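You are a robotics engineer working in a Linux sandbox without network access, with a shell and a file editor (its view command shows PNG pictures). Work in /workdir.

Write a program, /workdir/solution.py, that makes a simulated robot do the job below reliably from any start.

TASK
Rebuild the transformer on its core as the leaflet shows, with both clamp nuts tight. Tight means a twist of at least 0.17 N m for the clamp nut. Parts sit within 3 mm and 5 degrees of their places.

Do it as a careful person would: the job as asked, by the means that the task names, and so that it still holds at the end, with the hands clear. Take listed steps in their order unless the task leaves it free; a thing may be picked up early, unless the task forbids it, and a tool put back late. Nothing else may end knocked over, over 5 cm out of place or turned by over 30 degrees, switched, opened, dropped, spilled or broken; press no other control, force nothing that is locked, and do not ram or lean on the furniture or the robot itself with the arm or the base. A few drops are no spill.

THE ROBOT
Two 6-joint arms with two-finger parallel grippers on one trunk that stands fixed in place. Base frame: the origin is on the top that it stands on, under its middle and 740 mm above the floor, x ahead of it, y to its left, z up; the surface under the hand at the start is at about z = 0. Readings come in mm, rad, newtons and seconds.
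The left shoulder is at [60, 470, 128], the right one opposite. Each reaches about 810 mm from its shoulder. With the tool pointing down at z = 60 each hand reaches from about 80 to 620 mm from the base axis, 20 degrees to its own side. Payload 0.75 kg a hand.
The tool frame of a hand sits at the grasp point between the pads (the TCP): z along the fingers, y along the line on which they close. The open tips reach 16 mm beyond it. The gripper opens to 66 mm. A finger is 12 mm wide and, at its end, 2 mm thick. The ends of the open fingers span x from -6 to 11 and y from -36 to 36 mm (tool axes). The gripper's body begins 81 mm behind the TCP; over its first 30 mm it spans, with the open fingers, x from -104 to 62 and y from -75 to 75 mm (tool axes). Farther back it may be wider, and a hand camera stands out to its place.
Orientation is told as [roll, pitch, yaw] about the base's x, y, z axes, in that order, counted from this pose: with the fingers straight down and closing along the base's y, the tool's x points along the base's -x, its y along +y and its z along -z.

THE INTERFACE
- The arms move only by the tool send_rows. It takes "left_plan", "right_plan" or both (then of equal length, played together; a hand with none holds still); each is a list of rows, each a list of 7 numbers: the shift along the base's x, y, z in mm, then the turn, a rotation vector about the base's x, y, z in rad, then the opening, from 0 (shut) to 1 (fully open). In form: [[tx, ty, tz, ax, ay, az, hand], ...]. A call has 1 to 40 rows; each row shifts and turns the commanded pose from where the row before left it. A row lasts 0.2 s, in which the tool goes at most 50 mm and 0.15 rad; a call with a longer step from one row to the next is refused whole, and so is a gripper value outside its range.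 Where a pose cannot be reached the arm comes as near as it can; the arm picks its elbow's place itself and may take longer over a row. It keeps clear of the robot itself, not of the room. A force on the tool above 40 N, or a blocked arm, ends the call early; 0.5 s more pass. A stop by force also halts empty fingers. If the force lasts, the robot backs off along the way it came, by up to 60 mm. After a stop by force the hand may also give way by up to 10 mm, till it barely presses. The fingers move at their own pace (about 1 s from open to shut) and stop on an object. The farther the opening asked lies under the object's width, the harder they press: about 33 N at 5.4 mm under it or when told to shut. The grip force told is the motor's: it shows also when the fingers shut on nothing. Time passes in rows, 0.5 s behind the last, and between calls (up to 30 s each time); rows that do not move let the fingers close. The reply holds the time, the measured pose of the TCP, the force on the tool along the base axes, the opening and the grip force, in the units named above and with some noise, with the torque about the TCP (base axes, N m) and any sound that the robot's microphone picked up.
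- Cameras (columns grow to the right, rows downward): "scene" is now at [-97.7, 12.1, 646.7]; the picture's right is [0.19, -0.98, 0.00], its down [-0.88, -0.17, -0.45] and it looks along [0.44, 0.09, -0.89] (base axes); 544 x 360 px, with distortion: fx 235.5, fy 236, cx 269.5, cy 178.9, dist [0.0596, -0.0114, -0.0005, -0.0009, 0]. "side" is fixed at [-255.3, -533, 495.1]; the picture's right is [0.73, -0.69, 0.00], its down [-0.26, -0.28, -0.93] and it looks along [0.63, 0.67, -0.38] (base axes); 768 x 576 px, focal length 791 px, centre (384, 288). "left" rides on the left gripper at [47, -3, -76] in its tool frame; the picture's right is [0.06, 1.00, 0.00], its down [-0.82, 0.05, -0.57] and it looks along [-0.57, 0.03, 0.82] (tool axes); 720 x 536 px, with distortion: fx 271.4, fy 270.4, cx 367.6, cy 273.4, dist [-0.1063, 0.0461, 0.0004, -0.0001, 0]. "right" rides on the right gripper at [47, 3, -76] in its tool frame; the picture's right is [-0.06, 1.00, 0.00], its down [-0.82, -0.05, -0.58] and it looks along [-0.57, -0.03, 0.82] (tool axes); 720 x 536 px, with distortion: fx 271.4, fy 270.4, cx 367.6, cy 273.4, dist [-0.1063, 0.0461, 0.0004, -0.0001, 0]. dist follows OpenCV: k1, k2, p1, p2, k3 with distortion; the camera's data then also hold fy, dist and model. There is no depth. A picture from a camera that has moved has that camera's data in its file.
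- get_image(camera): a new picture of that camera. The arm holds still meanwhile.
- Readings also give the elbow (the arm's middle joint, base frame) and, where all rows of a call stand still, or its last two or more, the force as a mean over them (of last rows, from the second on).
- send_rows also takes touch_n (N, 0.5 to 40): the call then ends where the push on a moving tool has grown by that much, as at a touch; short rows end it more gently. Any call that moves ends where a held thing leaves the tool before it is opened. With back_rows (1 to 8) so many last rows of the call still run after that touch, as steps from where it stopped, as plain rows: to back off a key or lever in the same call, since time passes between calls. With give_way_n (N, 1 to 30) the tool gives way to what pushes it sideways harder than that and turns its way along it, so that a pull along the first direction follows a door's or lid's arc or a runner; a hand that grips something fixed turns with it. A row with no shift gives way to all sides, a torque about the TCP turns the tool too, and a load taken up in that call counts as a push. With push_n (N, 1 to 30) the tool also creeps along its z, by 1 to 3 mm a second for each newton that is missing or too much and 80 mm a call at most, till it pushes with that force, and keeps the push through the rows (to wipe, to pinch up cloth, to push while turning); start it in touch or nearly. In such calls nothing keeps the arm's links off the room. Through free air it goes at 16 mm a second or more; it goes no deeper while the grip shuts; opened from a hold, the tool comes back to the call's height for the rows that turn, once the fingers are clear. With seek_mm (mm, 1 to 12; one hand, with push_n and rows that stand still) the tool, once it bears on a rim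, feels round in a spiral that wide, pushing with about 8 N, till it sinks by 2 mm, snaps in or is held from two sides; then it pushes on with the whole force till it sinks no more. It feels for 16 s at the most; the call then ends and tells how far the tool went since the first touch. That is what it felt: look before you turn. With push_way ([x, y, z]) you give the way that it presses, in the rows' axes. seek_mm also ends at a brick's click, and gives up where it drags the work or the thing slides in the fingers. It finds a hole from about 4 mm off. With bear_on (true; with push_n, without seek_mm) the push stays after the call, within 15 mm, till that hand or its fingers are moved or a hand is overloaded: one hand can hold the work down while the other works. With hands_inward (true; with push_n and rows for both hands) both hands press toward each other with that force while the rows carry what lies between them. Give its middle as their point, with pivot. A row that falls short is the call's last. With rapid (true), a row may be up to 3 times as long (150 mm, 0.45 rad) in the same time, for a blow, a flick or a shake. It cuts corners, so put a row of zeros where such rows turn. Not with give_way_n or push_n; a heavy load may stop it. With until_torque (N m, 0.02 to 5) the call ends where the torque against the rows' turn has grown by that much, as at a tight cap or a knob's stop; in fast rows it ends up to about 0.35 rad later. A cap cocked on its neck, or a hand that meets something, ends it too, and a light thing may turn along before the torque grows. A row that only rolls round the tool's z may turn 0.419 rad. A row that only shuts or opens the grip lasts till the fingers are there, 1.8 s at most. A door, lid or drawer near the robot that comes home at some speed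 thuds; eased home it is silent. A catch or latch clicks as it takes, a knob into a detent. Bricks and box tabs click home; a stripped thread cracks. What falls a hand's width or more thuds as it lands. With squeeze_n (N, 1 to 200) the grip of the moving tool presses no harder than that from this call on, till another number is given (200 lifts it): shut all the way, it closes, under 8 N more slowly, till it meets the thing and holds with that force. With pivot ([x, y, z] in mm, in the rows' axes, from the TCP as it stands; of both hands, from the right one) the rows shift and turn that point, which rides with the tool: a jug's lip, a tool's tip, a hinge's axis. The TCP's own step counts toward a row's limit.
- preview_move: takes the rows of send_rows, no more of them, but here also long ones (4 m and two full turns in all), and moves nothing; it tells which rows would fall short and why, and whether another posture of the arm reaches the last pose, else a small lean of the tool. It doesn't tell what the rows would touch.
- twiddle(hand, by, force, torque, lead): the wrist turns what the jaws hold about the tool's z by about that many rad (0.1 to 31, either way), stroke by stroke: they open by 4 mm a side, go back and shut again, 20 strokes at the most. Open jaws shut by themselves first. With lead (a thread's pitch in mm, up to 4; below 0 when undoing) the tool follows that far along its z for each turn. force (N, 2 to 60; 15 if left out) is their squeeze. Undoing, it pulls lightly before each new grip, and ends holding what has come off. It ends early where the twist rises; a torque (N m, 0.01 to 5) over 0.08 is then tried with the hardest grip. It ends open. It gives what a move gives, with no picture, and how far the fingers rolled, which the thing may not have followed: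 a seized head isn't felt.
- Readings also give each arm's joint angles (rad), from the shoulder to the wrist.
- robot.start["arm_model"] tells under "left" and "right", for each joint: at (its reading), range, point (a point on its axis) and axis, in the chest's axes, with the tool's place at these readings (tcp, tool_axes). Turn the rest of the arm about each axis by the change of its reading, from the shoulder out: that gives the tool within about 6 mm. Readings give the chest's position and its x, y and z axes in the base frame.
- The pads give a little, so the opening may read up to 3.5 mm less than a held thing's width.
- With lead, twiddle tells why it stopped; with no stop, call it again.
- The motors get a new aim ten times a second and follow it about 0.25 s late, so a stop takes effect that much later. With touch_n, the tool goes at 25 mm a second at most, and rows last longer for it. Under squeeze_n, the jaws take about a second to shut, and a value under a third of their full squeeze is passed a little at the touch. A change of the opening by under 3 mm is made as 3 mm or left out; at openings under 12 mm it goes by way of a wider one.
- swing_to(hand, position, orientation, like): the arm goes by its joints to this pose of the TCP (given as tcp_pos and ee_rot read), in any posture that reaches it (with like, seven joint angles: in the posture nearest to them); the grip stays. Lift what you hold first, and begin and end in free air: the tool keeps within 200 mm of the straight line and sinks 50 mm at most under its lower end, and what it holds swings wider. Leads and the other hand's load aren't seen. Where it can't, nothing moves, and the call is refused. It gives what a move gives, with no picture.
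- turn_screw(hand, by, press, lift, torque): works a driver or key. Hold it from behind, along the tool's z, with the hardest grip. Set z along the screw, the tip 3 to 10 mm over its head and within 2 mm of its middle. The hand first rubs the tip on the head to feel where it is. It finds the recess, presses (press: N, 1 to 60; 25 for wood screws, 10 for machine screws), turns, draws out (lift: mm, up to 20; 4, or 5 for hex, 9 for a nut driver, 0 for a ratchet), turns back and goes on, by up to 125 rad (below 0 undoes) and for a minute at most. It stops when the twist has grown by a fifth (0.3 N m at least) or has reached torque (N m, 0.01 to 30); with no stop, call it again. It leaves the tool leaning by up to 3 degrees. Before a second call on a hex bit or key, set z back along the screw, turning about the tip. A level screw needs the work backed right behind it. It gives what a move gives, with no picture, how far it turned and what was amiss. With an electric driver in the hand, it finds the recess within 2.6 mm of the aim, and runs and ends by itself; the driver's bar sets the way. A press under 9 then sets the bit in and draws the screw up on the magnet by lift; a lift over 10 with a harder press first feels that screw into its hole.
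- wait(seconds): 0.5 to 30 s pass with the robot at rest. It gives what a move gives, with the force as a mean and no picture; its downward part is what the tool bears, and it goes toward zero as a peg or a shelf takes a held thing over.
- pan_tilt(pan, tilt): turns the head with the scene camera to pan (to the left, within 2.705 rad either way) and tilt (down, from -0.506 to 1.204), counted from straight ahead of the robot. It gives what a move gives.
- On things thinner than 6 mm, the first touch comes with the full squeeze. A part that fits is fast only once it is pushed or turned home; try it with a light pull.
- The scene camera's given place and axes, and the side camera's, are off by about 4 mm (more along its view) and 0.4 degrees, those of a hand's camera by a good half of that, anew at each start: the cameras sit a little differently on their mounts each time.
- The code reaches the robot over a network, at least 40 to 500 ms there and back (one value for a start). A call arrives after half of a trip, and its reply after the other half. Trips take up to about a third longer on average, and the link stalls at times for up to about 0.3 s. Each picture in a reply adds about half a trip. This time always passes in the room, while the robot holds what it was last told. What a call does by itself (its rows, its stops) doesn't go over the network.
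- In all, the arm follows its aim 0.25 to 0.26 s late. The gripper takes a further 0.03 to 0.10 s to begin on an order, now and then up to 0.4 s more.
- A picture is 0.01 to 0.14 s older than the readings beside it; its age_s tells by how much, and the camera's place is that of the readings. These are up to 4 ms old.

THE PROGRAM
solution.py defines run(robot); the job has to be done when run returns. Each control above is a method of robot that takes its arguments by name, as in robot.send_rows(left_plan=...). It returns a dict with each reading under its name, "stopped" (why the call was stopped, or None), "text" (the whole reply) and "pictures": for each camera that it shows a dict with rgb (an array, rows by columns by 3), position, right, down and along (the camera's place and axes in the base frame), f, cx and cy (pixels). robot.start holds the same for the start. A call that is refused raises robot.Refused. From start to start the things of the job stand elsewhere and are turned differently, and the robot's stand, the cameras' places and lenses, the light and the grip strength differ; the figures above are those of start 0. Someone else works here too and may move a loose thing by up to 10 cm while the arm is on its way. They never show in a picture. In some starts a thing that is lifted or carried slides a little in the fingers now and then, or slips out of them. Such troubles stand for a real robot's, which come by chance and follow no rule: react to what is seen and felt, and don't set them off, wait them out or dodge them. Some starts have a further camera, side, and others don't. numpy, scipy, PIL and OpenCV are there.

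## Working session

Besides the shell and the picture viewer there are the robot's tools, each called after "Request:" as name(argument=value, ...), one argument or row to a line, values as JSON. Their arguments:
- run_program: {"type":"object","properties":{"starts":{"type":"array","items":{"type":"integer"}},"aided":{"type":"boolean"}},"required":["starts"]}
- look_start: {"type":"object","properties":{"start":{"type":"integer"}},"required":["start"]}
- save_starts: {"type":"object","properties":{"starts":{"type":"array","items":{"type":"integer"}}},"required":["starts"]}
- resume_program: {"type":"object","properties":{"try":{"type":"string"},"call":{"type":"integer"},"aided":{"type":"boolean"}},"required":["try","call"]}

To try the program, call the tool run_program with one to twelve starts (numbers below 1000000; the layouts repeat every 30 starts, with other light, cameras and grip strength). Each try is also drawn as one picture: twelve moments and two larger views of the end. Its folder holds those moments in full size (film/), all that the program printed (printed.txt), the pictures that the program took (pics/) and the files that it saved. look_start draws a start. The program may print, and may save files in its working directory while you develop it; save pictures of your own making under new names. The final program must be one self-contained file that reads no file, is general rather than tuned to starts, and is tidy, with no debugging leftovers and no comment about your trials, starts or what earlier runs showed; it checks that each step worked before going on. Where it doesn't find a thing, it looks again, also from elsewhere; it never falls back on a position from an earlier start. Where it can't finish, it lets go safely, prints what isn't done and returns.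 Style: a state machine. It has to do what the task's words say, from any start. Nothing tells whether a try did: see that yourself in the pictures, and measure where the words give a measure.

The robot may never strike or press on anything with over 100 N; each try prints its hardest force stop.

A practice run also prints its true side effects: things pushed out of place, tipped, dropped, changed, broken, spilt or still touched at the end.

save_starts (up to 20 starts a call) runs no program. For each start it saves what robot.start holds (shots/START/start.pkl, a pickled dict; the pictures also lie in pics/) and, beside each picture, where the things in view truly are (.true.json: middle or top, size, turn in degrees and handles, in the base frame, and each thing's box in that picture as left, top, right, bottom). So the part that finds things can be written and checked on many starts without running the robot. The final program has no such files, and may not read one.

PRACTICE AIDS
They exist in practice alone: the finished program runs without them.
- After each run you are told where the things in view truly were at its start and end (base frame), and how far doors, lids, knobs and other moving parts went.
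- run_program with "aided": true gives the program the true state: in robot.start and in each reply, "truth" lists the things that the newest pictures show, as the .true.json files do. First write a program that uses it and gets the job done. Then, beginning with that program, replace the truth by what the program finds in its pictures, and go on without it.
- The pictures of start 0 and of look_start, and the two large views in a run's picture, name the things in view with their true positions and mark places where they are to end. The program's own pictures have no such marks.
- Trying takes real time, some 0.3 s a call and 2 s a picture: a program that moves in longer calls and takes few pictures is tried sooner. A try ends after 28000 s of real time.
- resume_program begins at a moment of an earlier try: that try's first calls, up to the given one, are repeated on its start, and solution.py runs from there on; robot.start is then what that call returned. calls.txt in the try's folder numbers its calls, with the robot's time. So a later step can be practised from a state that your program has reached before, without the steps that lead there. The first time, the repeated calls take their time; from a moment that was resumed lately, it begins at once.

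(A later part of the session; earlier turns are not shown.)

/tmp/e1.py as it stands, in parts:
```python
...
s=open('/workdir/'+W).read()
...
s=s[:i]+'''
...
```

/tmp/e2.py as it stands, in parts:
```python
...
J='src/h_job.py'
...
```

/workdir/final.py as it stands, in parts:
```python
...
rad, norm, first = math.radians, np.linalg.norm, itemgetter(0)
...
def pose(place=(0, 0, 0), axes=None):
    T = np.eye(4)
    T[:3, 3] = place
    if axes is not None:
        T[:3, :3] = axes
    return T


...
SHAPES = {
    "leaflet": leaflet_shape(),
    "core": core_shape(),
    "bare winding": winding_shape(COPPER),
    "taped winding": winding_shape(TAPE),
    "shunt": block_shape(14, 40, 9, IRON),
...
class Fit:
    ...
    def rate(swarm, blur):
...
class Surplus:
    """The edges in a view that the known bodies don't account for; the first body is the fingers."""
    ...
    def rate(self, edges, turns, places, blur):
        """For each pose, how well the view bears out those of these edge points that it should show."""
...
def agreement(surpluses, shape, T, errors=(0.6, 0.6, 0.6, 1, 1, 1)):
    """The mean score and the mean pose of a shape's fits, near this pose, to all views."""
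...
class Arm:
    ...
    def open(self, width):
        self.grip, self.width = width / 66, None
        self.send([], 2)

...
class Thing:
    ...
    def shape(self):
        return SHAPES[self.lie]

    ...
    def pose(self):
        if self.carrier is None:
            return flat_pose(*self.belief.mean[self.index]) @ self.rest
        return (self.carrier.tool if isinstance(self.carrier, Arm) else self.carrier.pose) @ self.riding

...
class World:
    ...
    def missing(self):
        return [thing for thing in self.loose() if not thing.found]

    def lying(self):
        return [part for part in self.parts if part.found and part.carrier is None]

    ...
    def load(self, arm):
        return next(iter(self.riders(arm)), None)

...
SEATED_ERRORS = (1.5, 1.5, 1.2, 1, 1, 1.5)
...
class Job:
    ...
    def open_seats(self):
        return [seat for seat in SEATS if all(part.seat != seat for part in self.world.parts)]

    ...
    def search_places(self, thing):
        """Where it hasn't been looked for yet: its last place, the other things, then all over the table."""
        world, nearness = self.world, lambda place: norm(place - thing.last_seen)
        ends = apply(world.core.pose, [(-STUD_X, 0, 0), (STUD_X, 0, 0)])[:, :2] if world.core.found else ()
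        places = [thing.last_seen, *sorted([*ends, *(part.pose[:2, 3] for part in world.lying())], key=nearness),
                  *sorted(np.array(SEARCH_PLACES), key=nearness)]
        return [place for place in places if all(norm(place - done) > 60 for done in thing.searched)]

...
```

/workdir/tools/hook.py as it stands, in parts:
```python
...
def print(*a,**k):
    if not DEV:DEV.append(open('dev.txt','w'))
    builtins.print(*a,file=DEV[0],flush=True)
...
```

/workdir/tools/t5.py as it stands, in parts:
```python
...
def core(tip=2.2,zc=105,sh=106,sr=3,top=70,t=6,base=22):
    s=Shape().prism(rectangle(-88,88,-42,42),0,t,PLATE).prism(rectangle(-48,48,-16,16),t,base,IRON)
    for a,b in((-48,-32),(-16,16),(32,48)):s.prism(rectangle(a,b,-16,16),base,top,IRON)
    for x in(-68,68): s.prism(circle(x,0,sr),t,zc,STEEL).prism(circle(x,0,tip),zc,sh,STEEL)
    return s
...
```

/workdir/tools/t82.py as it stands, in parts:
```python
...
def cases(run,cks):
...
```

Request:
run_program(
  starts=[4,9,15,19,22,28],
  aided=true,
)

```text
start 4: the program ran to its end; ended at 818 s after 511 calls; force stops 0; side effects: none; picture: runs/049_start4/film.png
truly, at the start (base frame, mm): transformer core middle [119.0, 184.0, 53.0], turned 154.0 degrees; bare winding middle [332.0, 239.0, 10.0], turned -144.0 degrees; taped winding middle [243.0, -172.0, 10.0], turned -27.0 degrees; iron yoke middle [142.0, 14.0, 8.0], turned -112.0 degrees; clamp bar middle [379.0, 58.0, 5.0], turned -99.0 degrees; small iron shunt middle [56.0, -87.0, 5.0], turned 60.0 degrees; small iron shunt middle [304.0, -73.0, 5.0], turned -122.0 degrees; clamp nut middle [404.0, 206.0, 7.0], turned 82.0 degrees; clamp nut middle [389.0, -207.0, 7.0], turned -54.0 degrees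; leaflet middle [538.0, 57.0, 133.0], turned -90.0 degrees
truly, at the end (base frame, mm): transformer core middle [167.0, 157.0, 53.0], turned 154.0 degrees; bare winding middle [168.0, 157.0, 33.0], turned 154.0 degrees; taped winding middle [167.0, 156.0, 61.0], turned 155.0 degrees; iron yoke middle [167.0, 157.0, 79.0], turned -26.0 degrees; clamp bar middle [167.0, 156.0, 92.0], turned -25.0 degrees; small iron shunt middle [146.0, 167.0, 47.0], turned -26.0 degrees; small iron shunt middle [189.0, 146.0, 47.0], turned 154.0 degrees; clamp nut middle [228.0, 127.0, 109.0], turned 145.0 degrees; clamp nut middle [105.0, 186.0, 109.0], turned -108.0 degrees
c73 TAKE: the shunt isn't where it was
c91 CARRY: DROP shunt over plate from 15
c106 scan v044 shunt [ 61 216] -> shunt 0.151 [ 57 215  12] tilt 3 truth ([58.0, 214.0, 12.0], 0)
c214 FORCED DRAG 3 core
c286 FORCED PUSH True
c290 TAKE: the yoke isn't where it was
c439 CARRY: DROP nut over plate from 23
c454 scan v162 nut [114 221] -> nut 0.101 [113 221  14] tilt 5 truth ([112.0, 220.0, 14.0], 0)
c511 Done: all parts are seated and both nuts are tight.
real 816 s

start 9: the program ran to its end; ended at 1043 s after 606 calls; force stops 0; side effects: none; picture: runs/049_start9/film.png
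truly, at the start (base frame, mm): transformer core middle [450.0, 55.0, 53.0], turned -116.0 degrees; bare winding middle [116.0, 131.0, 10.0], turned 14.0 degrees; taped winding middle [324.0, -133.0, 10.0], turned 59.0 degrees; iron yoke middle [305.0, -18.0, 8.0], turned -106.0 degrees; clamp bar middle [140.0, -95.0, 5.0], turned 9.0 degrees; small iron shunt middle [180.0, 26.0, 5.0], turned -15.0 degrees; small iron shunt middle [470.0, -170.0, 5.0], turned -7.0 degrees; clamp nut middle [319.0, 189.0, 7.0], turned -44.0 degrees; clamp nut middle [400.0, -95.0, 7.0], turned -34.0 degrees; leaflet middle [649.0, 88.0, 133.0], turned -92.0 degrees
truly, at the end (base frame, mm): transformer core middle [378.0, 124.0, 53.0], turned -125.0 degrees; bare winding middle [378.0, 124.0, 33.0], turned 56.0 degrees; taped winding middle [379.0, 124.0, 61.0], turned -124.0 degrees; iron yoke middle [378.0, 123.0, 79.0], turned -125.0 degrees; clamp bar middle [378.0, 123.0, 92.0], turned -124.0 degrees; small iron shunt middle [364.0, 104.0, 47.0], turned -124.0 degrees; small iron shunt middle [391.0, 143.0, 47.0], turned 56.0 degrees; clamp nut middle [339.0, 67.0, 109.0], turned -27.0 degrees; clamp nut middle [417.0, 180.0, 109.0], turned 29.0 degrees
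c97 CARRY: DROP shunt over plate from 16
c112 scan v047 shunt [432 170] -> shunt 0.152 [438 175  11] tilt 1 truth ([426.0, 179.0, 12.0], 0)
c173 FORCED PUSH True
c203 scan v077 shunt [ 502 -140] -> shunt 0.200 [ 500 -141    5] tilt 3 truth ([491.0, -135.0, 5.0], 0)
c265 TAKE: the taped winding isn't where it was
c321 FORCED DRAG 4 nut
c321 FORCED DRAG 4 core
c534 CARRY: DROP nut over plate from 25
c549 scan v177 nut [403 201] -> nut 0.133 [403 200  14] tilt 1 truth ([394.0, 204.0, 14.0], 0)
c606 Done: all parts are seated and both nuts are tight.
real 984 s

start 15: the program ran to its end; ended at 1568 s after 691 calls; force stops 0; side effects: none; picture: runs/049_start15/film.png
truly, at the start (base frame, mm): transformer core middle [156.0, -99.0, 53.0], turned 21.0 degrees; bare winding middle [342.0, 270.0, 10.0], turned 80.0 degrees; taped winding middle [470.0, -73.0, 10.0], turned -89.0 degrees; iron yoke middle [181.0, 145.0, 8.0], turned -160.0 degrees; clamp bar middle [406.0, 149.0, 5.0], turned 20.0 degrees; small iron shunt middle [315.0, -250.0, 5.0], turned 22.0 degrees; small iron shunt middle [273.0, 132.0, 5.0], turned 93.0 degrees; clamp nut middle [357.0, -44.0, 7.0], turned -123.0 degrees; clamp nut middle [409.0, 9.0, 7.0], turned -177.0 degrees; leaflet middle [656.0, 163.0, 133.0], turned -92.0 degrees
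truly, at the end (base frame, mm): transformer core middle [150.0, -67.0, 53.0], turned 22.0 degrees; bare winding middle [151.0, -67.0, 33.0], turned 22.0 degrees; taped winding middle [151.0, -67.0, 61.0], turned -158.0 degrees; iron yoke middle [150.0, -67.0, 79.0], turned 22.0 degrees; clamp bar middle [149.0, -67.0, 92.0], turned -158.0 degrees; small iron shunt middle [128.0, -75.0, 47.0], turned -158.0 degrees; small iron shunt middle [173.0, -58.0, 47.0], turned -158.0 degrees; clamp nut middle [87.0, -92.0, 109.0], turned -177.0 degrees; clamp nut middle [213.0, -42.0, 109.0], turned -147.0 degrees
c79 FORCED DRAG 1 core
c124 CARRY: DROP shunt over window from 24
c139 scan v047 shunt [476 -64] -> shunt 0.125 [467 -71  15] tilt 39 truth ([462.0, -68.0, 15.0], 34)
c141 TAKE: the shunt isn't where it was
c156 scan v059 shunt [413   6] -> shunt 0.017 [345 114  10] tilt 28 truth ([273.0, 132.0, 5.0], 0)
c169 scan v070 shunt [358 -44] -> shunt 0.102 [466 -69  15] tilt 41 truth ([462.0, -68.0, 15.0], 34)
c171 TAKE: the shunt isn't where it was
c186 scan v077 shunt [406 146] -> shunt 0.007 [391 168   6] tilt 22 truth ([273.0, 132.0, 5.0], 0)
c199 scan v083 shunt [218 -47] -> shunt on edge 0.018 [238 -49  11] tilt 34 truth ([273.0, 132.0, 5.0], 0)
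c201 VERIFY: the shunt isn't where it was
c216 scan v091 shunt [274 129] -> shunt 0.049 [215 151  20] tilt 19 truth ([273.0, 132.0, 5.0], 0)
c228 scan v097 shunt [183 143] -> shunt 0.048 [163 134  20] tilt 42 truth ([273.0, 132.0, 5.0], 0)
c241 scan v103 shunt [ 90 -95] -> shunt 0.020 [ 36 -33   1] tilt 23 truth ([273.0, 132.0, 5.0], 0)
c253 scan v114 shunt [ 420 -100] -> shunt 0.121 [466 -69  16] tilt 41 truth ([462.0, -68.0, 15.0], 34)
c319 CARRY: DROP shunt over plate from 15
c334 scan v139 shunt [188   0] -> shunt 0.181 [196  -4   9] tilt 19 truth ([193.0, -1.0, 10.0], 21)
c430 FORCED PUSH True
c435 TAKE: the yoke isn't where it was
c523 CARRY: DROP nut over plate from 39
c538 scan v208 nut [ 242 -120] -> nut upside down 0.253 [ 244 -122    7] tilt 1 truth ([240.0, -120.0, 7.0], 180)
c570 scan v218 nut [ 272 -155] -> nut on edge 0.152 [ 271 -155   11] tilt 3 truth ([267.0, -153.0, 12.0], 90)
c604 scan v228 nut [ 272 -152] -> nut 0.257 [ 271 -154    7] tilt 2 truth ([267.0, -152.0, 7.0], 0)
c691 Done: all parts are seated and both nuts are tight.
real 1457 s

start 19: the program ran to its end; ended at 1047 s after 639 calls; force stops 0; side effects: none; picture: runs/049_start19/film.png
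truly, at the start (base frame, mm): transformer core middle [202.0, 91.0, 53.0], turned 0.0 degrees; bare winding middle [265.0, 287.0, 10.0], turned 83.0 degrees; taped winding middle [459.0, -23.0, 10.0], turned -88.0 degrees; iron yoke middle [354.0, 312.0, 8.0], turned 109.0 degrees; clamp bar middle [428.0, 126.0, 5.0], turned -71.0 degrees; small iron shunt middle [483.0, -121.0, 5.0], turned 112.0 degrees; small iron shunt middle [397.0, -231.0, 5.0], turned -96.0 degrees; clamp nut middle [279.0, -7.0, 7.0], turned -27.0 degrees; clamp nut middle [266.0, -221.0, 7.0], turned 46.0 degrees; leaflet middle [664.0, 33.0, 133.0], turned -92.0 degrees
truly, at the end (base frame, mm): transformer core middle [201.0, 64.0, 53.0], turned 2.0 degrees; bare winding middle [200.0, 64.0, 33.0], turned -178.0 degrees; taped winding middle [200.0, 64.0, 61.0], turned -178.0 degrees; iron yoke middle [200.0, 64.0, 79.0], turned -178.0 degrees; clamp bar middle [200.0, 65.0, 92.0], turned 2.0 degrees; small iron shunt middle [225.0, 65.0, 47.0], turned -178.0 degrees; small iron shunt middle [177.0, 63.0, 47.0], turned -178.0 degrees; clamp nut middle [133.0, 61.0, 109.0], turned 0.0 degrees; clamp nut middle [269.0, 66.0, 109.0], turned -179.0 degrees
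c54 the bare winding rests on the rim
c171 CARRY: DROP shunt over plate from 22
c185 IDENTIFY: the left hand doesn't get there
c196 IDENTIFY: the left hand doesn't get there
c208 scan v073 shunt [138 130] -> shunt 0.151 [138 129  12] tilt 3 truth ([135.0, 132.0, 12.0], 0)
c272 TAKE: the taped winding isn't where it was
c322 FORCED DRAG 4 core
c384 FORCED PUSH True
c408 scan v137 clamp bar [462 130] -> clamp bar 0.217 [462 130   4] tilt 1 truth ([459.0, 133.0, 5.0], 0)
c465 CARRY: the part slipped out of the fingers
c480 scan v160 nut [372   2] -> nut 0.210 [371   2   6] tilt 4 truth ([369.0, 3.0, 7.0], 0)
c559 CARRY: DROP nut over plate from 39
c574 scan v190 nut [276  93] -> nut 0.125 [277  93  13] tilt 2 truth ([275.0, 95.0, 14.0], 0)
c639 Done: all parts are seated and both nuts are tight.
real 1031 s

start 22: the program ran to its end; ended at 1024 s after 611 calls; force stops 0; side effects: none; picture: runs/049_start22/film.png
truly, at the start (base frame, mm): transformer core middle [313.0, 40.0, 53.0], turned -120.0 degrees; bare winding middle [362.0, 355.0, 10.0], turned -96.0 degrees; taped winding middle [285.0, -241.0, 10.0], turned 89.0 degrees; iron yoke middle [148.0, 201.0, 8.0], turned 105.0 degrees; clamp bar middle [427.0, -36.0, 5.0], turned 91.0 degrees; small iron shunt middle [335.0, -145.0, 5.0], turned 154.0 degrees; small iron shunt middle [187.0, -38.0, 5.0], turned 169.0 degrees; clamp nut middle [166.0, 47.0, 7.0], turned 104.0 degrees; clamp nut middle [157.0, -152.0, 7.0], turned -140.0 degrees; leaflet middle [569.0, 50.0, 133.0], turned -91.0 degrees
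truly, at the end (base frame, mm): transformer core middle [332.0, -11.0, 53.0], turned -118.0 degrees; bare winding middle [331.0, -11.0, 33.0], turned -119.0 degrees; taped winding middle [332.0, -11.0, 61.0], turned -118.0 degrees; iron yoke middle [333.0, -11.0, 79.0], turned 62.0 degrees; clamp bar middle [332.0, -12.0, 92.0], turned -119.0 degrees; small iron shunt middle [344.0, 10.0, 47.0], turned 62.0 degrees; small iron shunt middle [321.0, -32.0, 47.0], turned 61.0 degrees; clamp nut middle [300.0, -71.0, 109.0], turned 113.0 degrees; clamp nut middle [364.0, 48.0, 109.0], turned -154.0 degrees
c66 CARRY: DROP shunt over plate from 16
c81 scan v046 shunt [ 300 -198] -> shunt on edge 0.014 [ 344 -169   17] tilt 54 truth ([335.0, -145.0, 5.0], 0)
c81 IDENTIFY: the shunt can't be made out
c96 scan v052 shunt [ 710 -228] -> shunt 0.039 [ 654 -150    2] tilt 26 truth ([335.0, -145.0, 5.0], 0)
c96 IDENTIFY: the shunt can't be made out
c111 scan v058 shunt [333 117] -> shunt 0.183 [340 120  12] tilt 5 truth ([330.0, 119.0, 12.0], 0)
c163 FORCED PUSH True
c168 TAKE: the shunt isn't where it was
c274 FORCED DRAG 4 core
c326 CARRY: the part slipped out of the fingers
c341 scan v127 yoke [128 -35] -> yoke 0.186 [128 -38   8] tilt 5 truth ([119.0, -40.0, 8.0], 0)
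c495 CARRY: DROP nut over plate from 33
c510 scan v183 nut [413  41] -> nut on edge 0.141 [436  41  11] tilt 2 truth ([425.0, 39.0, 12.0], 90)
c566 scan v197 nut [392 162] -> nut 0.242 [391 162   6] tilt 1 truth ([381.0, 160.0, 7.0], 0)
c611 Done: all parts are seated and both nuts are tight.
real 1019 s

start 28: the program ran to its end; ended at 996 s after 554 calls; force stops 0; side effects: none; picture: runs/049_start28/film.png
truly, at the start (base frame, mm): transformer core middle [367.0, 69.0, 53.0], turned -81.0 degrees; bare winding middle [473.0, 91.0, 10.0], turned 99.0 degrees; taped winding middle [460.0, -190.0, 10.0], turned -126.0 degrees; iron yoke middle [301.0, 262.0, 8.0], turned -64.0 degrees; clamp bar middle [225.0, 110.0, 5.0], turned -80.0 degrees; small iron shunt middle [263.0, -37.0, 5.0], turned -46.0 degrees; small iron shunt middle [250.0, -130.0, 5.0], turned 148.0 degrees; clamp nut middle [380.0, 226.0, 7.0], turned 55.0 degrees; clamp nut middle [338.0, -80.0, 7.0], turned -2.0 degrees; leaflet middle [643.0, 69.0, 133.0], turned -95.0 degrees
truly, at the end (base frame, mm): transformer core middle [337.0, 97.0, 53.0], turned -77.0 degrees; bare winding middle [336.0, 97.0, 33.0], turned 103.0 degrees; taped winding middle [337.0, 97.0, 61.0], turned 100.0 degrees; iron yoke middle [338.0, 97.0, 79.0], turned -77.0 degrees; clamp bar middle [337.0, 98.0, 92.0], turned -77.0 degrees; small iron shunt middle [342.0, 72.0, 47.0], turned -77.0 degrees; small iron shunt middle [332.0, 120.0, 47.0], turned 103.0 degrees; clamp nut middle [352.0, 31.0, 109.0], turned -53.0 degrees; clamp nut middle [322.0, 163.0, 109.0], turned 77.0 degrees
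c20 FORCED PUSH True
c42 scan v027 bare winding [462 122] -> bare winding 0.291 [464 123   9] tilt 0 truth ([470.0, 122.0, 10.0], 0)
c186 CARRY: DROP shunt over plate from 15
c201 scan v069 shunt [395  32] -> shunt 0.195 [395  32  11] tilt 1 truth ([399.0, 32.0, 12.0], 0)
c260 FORCED DRAG 3 nut
c260 FORCED DRAG 3 core
c364 TAKE: the clamp bar isn't where it was
c411 CARRY: DROP nut over plate from 28
c426 scan v148 nut [317  20] -> nut 0.118 [320  16  13] tilt 4 truth ([325.0, 16.0, 14.0], 0)
c554 Done: all parts are seated and both nuts are tight.
real 934 s
```

```bash
cd /workdir && cp final.py solution.py && awk '/^== .* call 129 /,/^== .* call 14[2-6] /' runs/049_start15/dev.txt | cut -c1-170 | tail -12; echo ...; awk '/scan v083/,/^== SURVEY/' runs/049_start15/dev.txt | cut -c1-170 | head -14;  echo ...; awk '/scan v114/,/^== .*CARRY/' runs/049_start15/dev.txt | grep -v "move\|dip" | cut -c1-170 | head -40; for s in 4 15 22; do echo "--- $s"; grep -A9 "FORCED PUSH" runs/049_start$s/dev.txt | cut -c1-150; done; echo; grep -B8 "doesn't get there" runs/049_start19/dev.txt | cut -c1-260 | head -24
```

```text
    move [ 461 -131  150] err [ 0.2  0.  -0.4  0.4 -0.   0.1] F [12 10  3] 
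    v045 c139 taped winding s0.71 n220 chi0 [-0.3  0.2  0.1  0.   0.   0. ]
    v046 c139 taped winding s0.31 n216 chi0 [-0.4  0.1  0.   0.   0.   0. ]
!! scan v047 shunt [476 -64] -> shunt 0.125 [467 -71  15] tilt 39 truth ([462.0, -68.0, 15.0], 34)
== PLAN call 139 262s t=271 
== TAKE call 139 263s t=271 ('right', 'shunt', '', array([467., -68.]), 'lean 5', 'askew', 'w14/28', array([ 470., -200.]), '11.1')
    move [460 -66  99] err [-1.6 -0.6 -4.9 -0.6  0.6 -0.2] F [-4 -5  0] 
    v048 c141 shunt s0.33 n70 chi0 [ 0.1  0.4  0.1  0.2 -0.  -0.5]
!! TAKE: the shunt isn't where it was
== RECOVER call 141 274s t=291 
    move [462 -66 190] err [-0.3 -0.7 -3.9 -3.   3.  -0.2] F [ 0  1 -4] 
== SURVEY call 144 277s t=296 
...
!! scan v083 shunt [218 -47] -> shunt on edge 0.018 [238 -49  11] tilt 34 truth ([273.0, 132.0, 5.0], 0)
    judge shunt True [ 0.6 -0.   0. ]
== PLAN call 199 477s t=489 
== VERIFY call 199 477s t=489 
    move [132 -79 117] err [-0.6 -0.2  0.  -0.1 -0.1 -0.1] F [0 1 4] 
    v084 c201 core s0.83 n569 chi1 [ 0.4  0.1  0.4  0.  -0.1 -0. ]
    v085 c201 shunt s0.16 n51 chi0 [-0.2  0.8 -0.   0.   0.  -0.4]
!! VERIFY: the shunt isn't where it was
== RECOVER call 201 488s t=507 
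    move [133 -78 190] err [ 0.1  1.  -1.9 -0.5  0.1  0. ] F [-1  0 -4] 
== SURVEY call 204 490s t=513 
...
!! scan v114 shunt [ 420 -100] -> shunt 0.121 [466 -69  16] tilt 41 truth ([462.0, -68.0, 15.0], 34)
== PLAN call 253 672s t=688 
== TAKE call 253 672s t=688 ('right', 'shunt', '', array([466., -66.]), 'lean 9', 'askew', 'w14/28', array([ 470., -200.]), '11.1')
    v115 c255 shunt s0.41 n70 chi0 [ 0.4  0.5  0.1  0.1  0.2 -0. ]
    v116 c257 shunt s0.43 n71 chi1 [-0.2  1.  -0.1  1.2  0.6  0.3]
    nudge True 1 calls [ 0.36  0.24 -0.86] [-0.2 -0.  -0. ]
    closed True 13.0 32.8
== SET_DOWN call 261 688s t=716 
    v117 c263 shunt s0.57 n46 chi1 [ 0.2 -0.9  0.8  0.6 -0.  -0.1]
    v118 c263 shunt s0.79 n56 chi2 [ 0.3  0.4  2.8 10.   0.1 -0.2]
== PLAN call 270 706s t=734 
== VERIFY call 270 706s t=734 
== PLAN call 270 706s t=734 
== TAKE call 270 706s t=734 ('right', 'shunt', '', array([ 470., -199.]), 'lean 0', '', 'w40/58', 'seat', '0.0')
    v119 c272 shunt s0.69 n87 chi1 [ 0.1  2.8  0.1  0.  -0.  -0.5]
    v120 c274 shunt s0.74 n90 chi1 [ 0.4  0.2  0.3  0.  -0.   0.1]
    nudge True 2 calls [ 0.19 -0.38 -0.45] [ 0.  -0.1  0. ]
    closed True 38.8 33.2
== CARRY call 279 716s t=748 
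--- 4
!! FORCED PUSH True
== TAKE call 286 466s t=475 ('left', 'yoke', 'slide', array([142.,  15.]), 'lean 0', '', 'w0/0', array([123., -25.]), '2.4')
    move [169  68  84] err [ 1.1  1.1 -0.4 -0.2 -0.1 -0.2] F [ 1 -1  3] 
    v105 c288 yoke s0.65 n67 chi0 [-0.1 -0.1  0.1 -0.   0.   0. ]
    move [169  68  44] err [ 0.4  1.2 -0.5 -0.2 -0.1  0.4] F [ 0 -1  4] 
    v106 c290 yoke s0.55 n21 chi0 [-0.2 -0.1  0.2 -0.   0.  -0. ]
!! TAKE: the yoke isn't where it was
== RECOVER call 290 474s t=483 
    move [168  66 190] err [-1.4 -0.2  1.9 -0.5 -0.1  0.1] F [ 0 -1 -4] 
== SURVEY call 293 476s t=487 
--- 15
!! FORCED PUSH True
== TAKE call 430 958s t=1031 ('left', 'yoke', 'slide', array([184., 143.]), 'lean 0', '', 'w0/0', array([225., 159.]), '2.4')
    move [ 330 -451  230] err [ 1.7 -0.6  0.2 -0.1 -0.4 -0.2] F [3 0 1] 
    move [128 122  84] err [ 0.5 -0.1  1.  -0.2  0.1  0.5] F [-1  7  0] 
    v173 c433 yoke s0.76 n61 chi0 [-0.1 -0.4 -0.1 -0.   0.  -0. ]
    move [128 122  44] err [ 0.6  2.1 -1.5  0.5  0.1 -0.1] F [ 0 -2  4] 
    v174 c435 yoke s0.80 n16 chi0 [-0.1 -0.  -0.1 -0.   0.   0. ]
!! TAKE: the yoke isn't where it was
== RECOVER call 435 968s t=1044 
    move [128 120 190] err [ 0.7 -2.1  0.5  0.1 -0.2  0.3] F [ 1  1 -4] 
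--- 22
!! FORCED PUSH True
== TAKE call 163 337s t=324 ('right', 'shunt', 'slide', array([ 346., -144.]), 'lean 0', '', 'w0/0', array([ 351., -100.]), '2.0')
    move [330 451 230] err [ 2.1 -1.1 -0.1 -0.   0.6 -0.2] F [ 6 -1  3] 
    move [ 342 -175   77] err [ 0.5 -2.5 -0.9 -0.4 -0.   0.3] F [-5 -5  0] 
    v076 c166 shunt s0.74 n32 chi0 [ 0.4  0.1  0.   0.  -0.  -1.5]
    move [ 341 -175   37] err [-0.4 -0.6  0.6  0.2 -0.2 -0.1] F [1 0 4] 
    v077 c168 shunt s0.00 n0 chi0 [0. 0. 0. 0. 0. 0.]
!! TAKE: the shunt isn't where it was
== RECOVER call 168 344s t=335 
    move [ 343 -173  190] err [ 0.7  0.6  3.9  0.2 -0.1 -0.2] F [ 2  2 -4] 

    v060 c178 core s0.61 n489 chi0 [-1.3 -0.   0.2 -0.   0.   0.1]
    move [ 46  77 240] err [-0.3 -1.   0.3  0.2 -0.1 -0.2] F [ 1  7 -5] 
    v061 c180 core s0.63 n146 chi0 [ 0. -0.  0.  0. -0.  0.]
    move [ -2 124 240] err [ 0.5  0.5  0.2 -0.1 -0.1 -0.1] F [ 1  6 -4] 
    v062 c182 core s0.68 n649 chi1 [ 0.6  0.1 -0.1  0.1 -0.  -0. ]
    move [-64  96 240] err [-0.6 -0.4 -0.9  0.3  0.1  0.3] F [ 2  8 -4] 
    v063 c184 core s0.78 n361 chi0 [ 0.3 -0.2 -0.2  0.   0.   0. ]
    move [-64  34 240] err [  0.6 -59.7  -0.9   0.3   0.2  60. ] F [ 3  8 -5] ["left hand out of reach, approached as far as the arm can: row 1 (row 1: the arm would meet the robot's body; short by 4.0 mm and 0.07 rad)"]
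!! IDENTIFY: the left hand doesn't get there
--
    v064 c189 core s0.62 n501 chi0 [-0.2 -0.   0.3 -0.  -0.  -0.1]
    move [ 46  77 240] err [-0.4  0.9 -0.3 -0.1  0.8 -0. ] F [ 0  8 -5] 
    v065 c191 core s0.63 n157 chi0 [-0.5  0.4 -0.1  0.   0.   0. ]
    move [ -2 124 240] err [ 1.  -0.7  0.9 -0.9  0.5 -0. ] F [ 0  7 -4] 
    v066 c193 core s0.70 n650 chi1 [ 0.4 -0.1 -0.   0.  -0.   0. ]
    move [-64  96 240] err [-2.6  0.9 -1.2 -0.5 -0.2 -0.1] F [ 3  8 -4] 
    v067 c195 core s0.76 n365 chi0 [ 0.5 -0.   0.1  0.  -0.   0. ]
    move [-64  34 240] err [ -1.5 -60.2  -1.1  -0.3  -0.5  61.3] F [ 2  7 -5] ["left hand out of reach, approached as far as the arm can: row 1 (row 1: the arm would meet the robot's body; short by 5.0 mm and 0.087 rad)"]
!! IDENTIFY: the left hand doesn't get there
```

```bash
cd /workdir/tools && cat > t84.py <<'EOF'
"""Seat test on logged scans: empty seats against filled ones."""
from t82 import *
import re
def rating(S,shape,T):return np.mean([s.rate(shape.creases,T[None,:3,:3],T[None,:3,3],1.5) for s in S])
def test(S,core,seat):
    zs=seat.z+np.arange(0,7 if seat.kind=='nut' else 1,2)
    sc,T=max((agreement(S,SHAPES[seat.kind],core@pose((seat.x,0,z)),SEATED_ERRORS) for z in zs),key=first)
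    return '%s a%.2f r%.3f'%(seat.kind[:2],sc,rating(S,SHAPES[seat.kind],T))
for run in sys.argv[1:]:
    cks=[]
    for f in glob.glob('/workdir/runs/%s/ck*_SEARCH.pkl'%run)+glob.glob('/workdir/runs/%s/ck*_IDENTIFY.pkl'%run):
        job,n=pickle.load(open(f,'rb'));w=job.world
        if job.state.name=='SEARCH':
            th=next(filter(job.search_places,w.missing()));place=job.search_places(th)[0]
            if not th.doubts:continue
        else:place=[p for p in w.lying() if p.fallen][0].pose[:2,3]
        if norm(place-w.core.pose[:2,3])<120:cks.append((n,job))
    cks.sort(key=first);J=dict(cks)
    try:
      for ck,(S,kind,place,B) in cases(run,[n for n,_ in cks]):
        job=J[ck];w=job.world;core=B[0][1];seat=job.open_seats()[0];out=['next: '+test(S,core,seat)]
        top=sorted([p for p in w.parts if p.seat],key=lambda p:p.seat.z)[-1:]
        for p in top:
            P=core@p.riding;S2=[Surplus(s.view,[b for b in s.bodies if norm(b[1][:3,3]-P[:3,3])>4 or len(b[0].edges)!=len(p.shape.edges)]) for s in S]
            out.append('filled: '+test(S2,core,p.seat))
        print(run,ck,'d%.0f'%norm(place-core[:2,3]),*out,flush=True)
    except (AssertionError,IndexError) as e:print(run,'replay',e)
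EOF
export OMP_NUM_THREADS=1 OPENBLAS_NUM_THREADS=1; (timeout 550 python t84.py 049_start{4,9,15,22,28} > /tmp/s0.txt 2>&1 &) ; timeout 550 python t84.py 048_start{1,2,5,8,11,12} > /tmp/s1.txt 2>&1; sleep 15; cat /tmp/s0.txt /tmp/s1.txt
```

```text
049_start4 96 d81 next: sh a0.30 r-0.019 filled: ba a0.60 r0.079
049_start4 444 d83 next: nu a0.19 r0.000 filled: nu a0.67 r0.096
049_start9 102 d77 next: sh a0.35 r0.003 filled: ba a0.54 r0.090
049_start9 539 d84 next: nu a0.14 r-0.009 filled: nu a0.68 r0.103
049_start15 188 d68 next: sh a0.38 r-0.009 filled: ba a0.56 r0.102
049_start15 230 d69 next: sh a0.30 r0.012 filled: ba a0.61 r0.098
049_start15 324 d79 next: sh a0.34 r-0.000 filled: sh a0.62 r0.038
049_start15 528 d102 next: nu a0.15 r-0.003 filled: cl a0.77 r0.175
049_start22 101 d77 next: sh a0.34 r-0.002 filled: ba a0.57 r0.103
049_start22 500 d87 next: nu a0.14 r-0.004 filled: nu a0.63 r0.064
049_start28 32 d114 next: ba a0.07 r-0.003
049_start28 191 d76 next: sh a0.34 r0.010 filled: sh a0.70 r0.095
049_start28 416 d78 next: nu a0.17 r0.001 filled: cl a0.77 r0.205
048_start1 298 d1 next: yo a0.76 r0.147 filled: ta a0.40 r0.051
048_start1 431 d58 next: nu a0.13 r-0.003 filled: cl a0.79 r0.179
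048_start1 446 d58 next: nu a0.14 r-0.003 filled: cl a0.79 r0.181
048_start1 461 d27 next: nu a0.10 r-0.001 filled: cl a0.77 r0.195
048_start2 154 d3 next: ta a0.79 r0.118 filled: sh a0.24 r-0.005
048_start2 241 d48 next: cl a0.46 r0.018 filled: yo a0.67 r0.101
048_start2 479 d39 next: nu a0.20 r0.001 filled: nu a0.74 r0.157
048_start5 159 d33 next: sh a0.30 r0.007 filled: ba a0.50 r0.119
048_start5 459 d115 next: cl a0.43 r0.009 filled: yo a0.84 r0.137
048_start5 569 d9 next: nu a0.09 r-0.002 filled: cl a0.79 r0.211
048_start8 38 d1 next: ba a0.53 r0.092
048_start8 191 d1 next: ta a0.74 r0.084 filled: sh a0.25 r0.001
048_start8 278 d102 next: cl a0.36 r0.010 filled: yo a0.77 r0.130
048_start8 417 d14 next: nu a0.18 r-0.004 filled: nu a0.70 r0.153
048_start11 197 d27 next: ta a0.12 r-0.027 filled: sh a0.68 r0.074
048_start12 73 d74 next: ba a0.08 r0.002
048_start12 376 d1 next: cl a0.77 r0.245 filled: yo a0.45 r0.042
048_start12 405 d12 next: nu a0.13 r0.002 filled: cl a0.71 r0.220
```

```bash
cd /workdir && ls && ls src tools && wc -l src/*.py && cat tools/sub.py tools/build.sh
```

```text
__pycache__
final.py
final_v1.py
final_v2.py
pics
runs
shots
solution.py
solution.py.next
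src
src_v1
src_v2
src_v3
src_v4
src_v5
src_v6
start0
tools
view
src:
a_geometry.py
b_shapes.py
c_fit.py
c_zfind.py
c_zscan.py
d_chain.py
e_arm.py
f_world.py
g_plan.py
h_job.py

tools:
__pycache__
ba.py
build.sh
calls.py
common.py
dev.py
exp.py
gripexp.py
hook.py
lib.py
mont.py
nutexp.py
ov.py
plot.py
sub.py
summ.py
t1.py
t10.py
t11.py
t12.py
t13.py
t14.py
t15.py
t16.py
t17.py
t18.py
t19.py
t2.py
t20.py
t21.py
t22.py
t23.py
t24.py
t25.py
t26.py
t27.py
t28.py
t3.py
t4.py
t40.py
t41.py
t42.py
t43.py
t44.py
t45.py
t5.py
t50.py
t51.py
t52.py
t53.py
t54.py
t55.py
t6.py
t60.py
t61.py
t62.py
t63.py
t64.py
t65.py
t66.py
t67.py
t68.py
t7.py
t70.py
t71.py
t72.py
t73.py
t74.py
t75.py
t76.py
t77.py
t78.py
t79.py
t8.py
t80.py
t81.py
t82.py
t83.py
t84.py
t9.py
   116 src/a_geometry.py
   246 src/b_shapes.py
   213 src/c_fit.py
   120 src/c_zfind.py
   116 src/c_zscan.py
    63 src/d_chain.py
   287 src/e_arm.py
   219 src/f_world.py
   313 src/g_plan.py
   618 src/h_job.py
  2311 total
def sub(path,old,new):
    path='/workdir/'+path
    s=open(path).read(); assert s.count(old)==1,(path,old,s.count(old)); open(path,'w').write(s.replace(old,new))
def cut(path,a,b,new):
    path='/workdir/'+path
    s=open(path).read(); assert s.count(a)==1,(a,s.count(a)); i=s.index(a);j=s.index(b,i); open(path,'w').write(s[:i]+new+s[j:])
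#!/bin/bash
cd /workdir && cat src/*.py | python -c "import sys;print(sys.stdin.read().rstrip())" > final.py && python -m py_compile final.py && wc final.py && awk 'length>120' final.py
```

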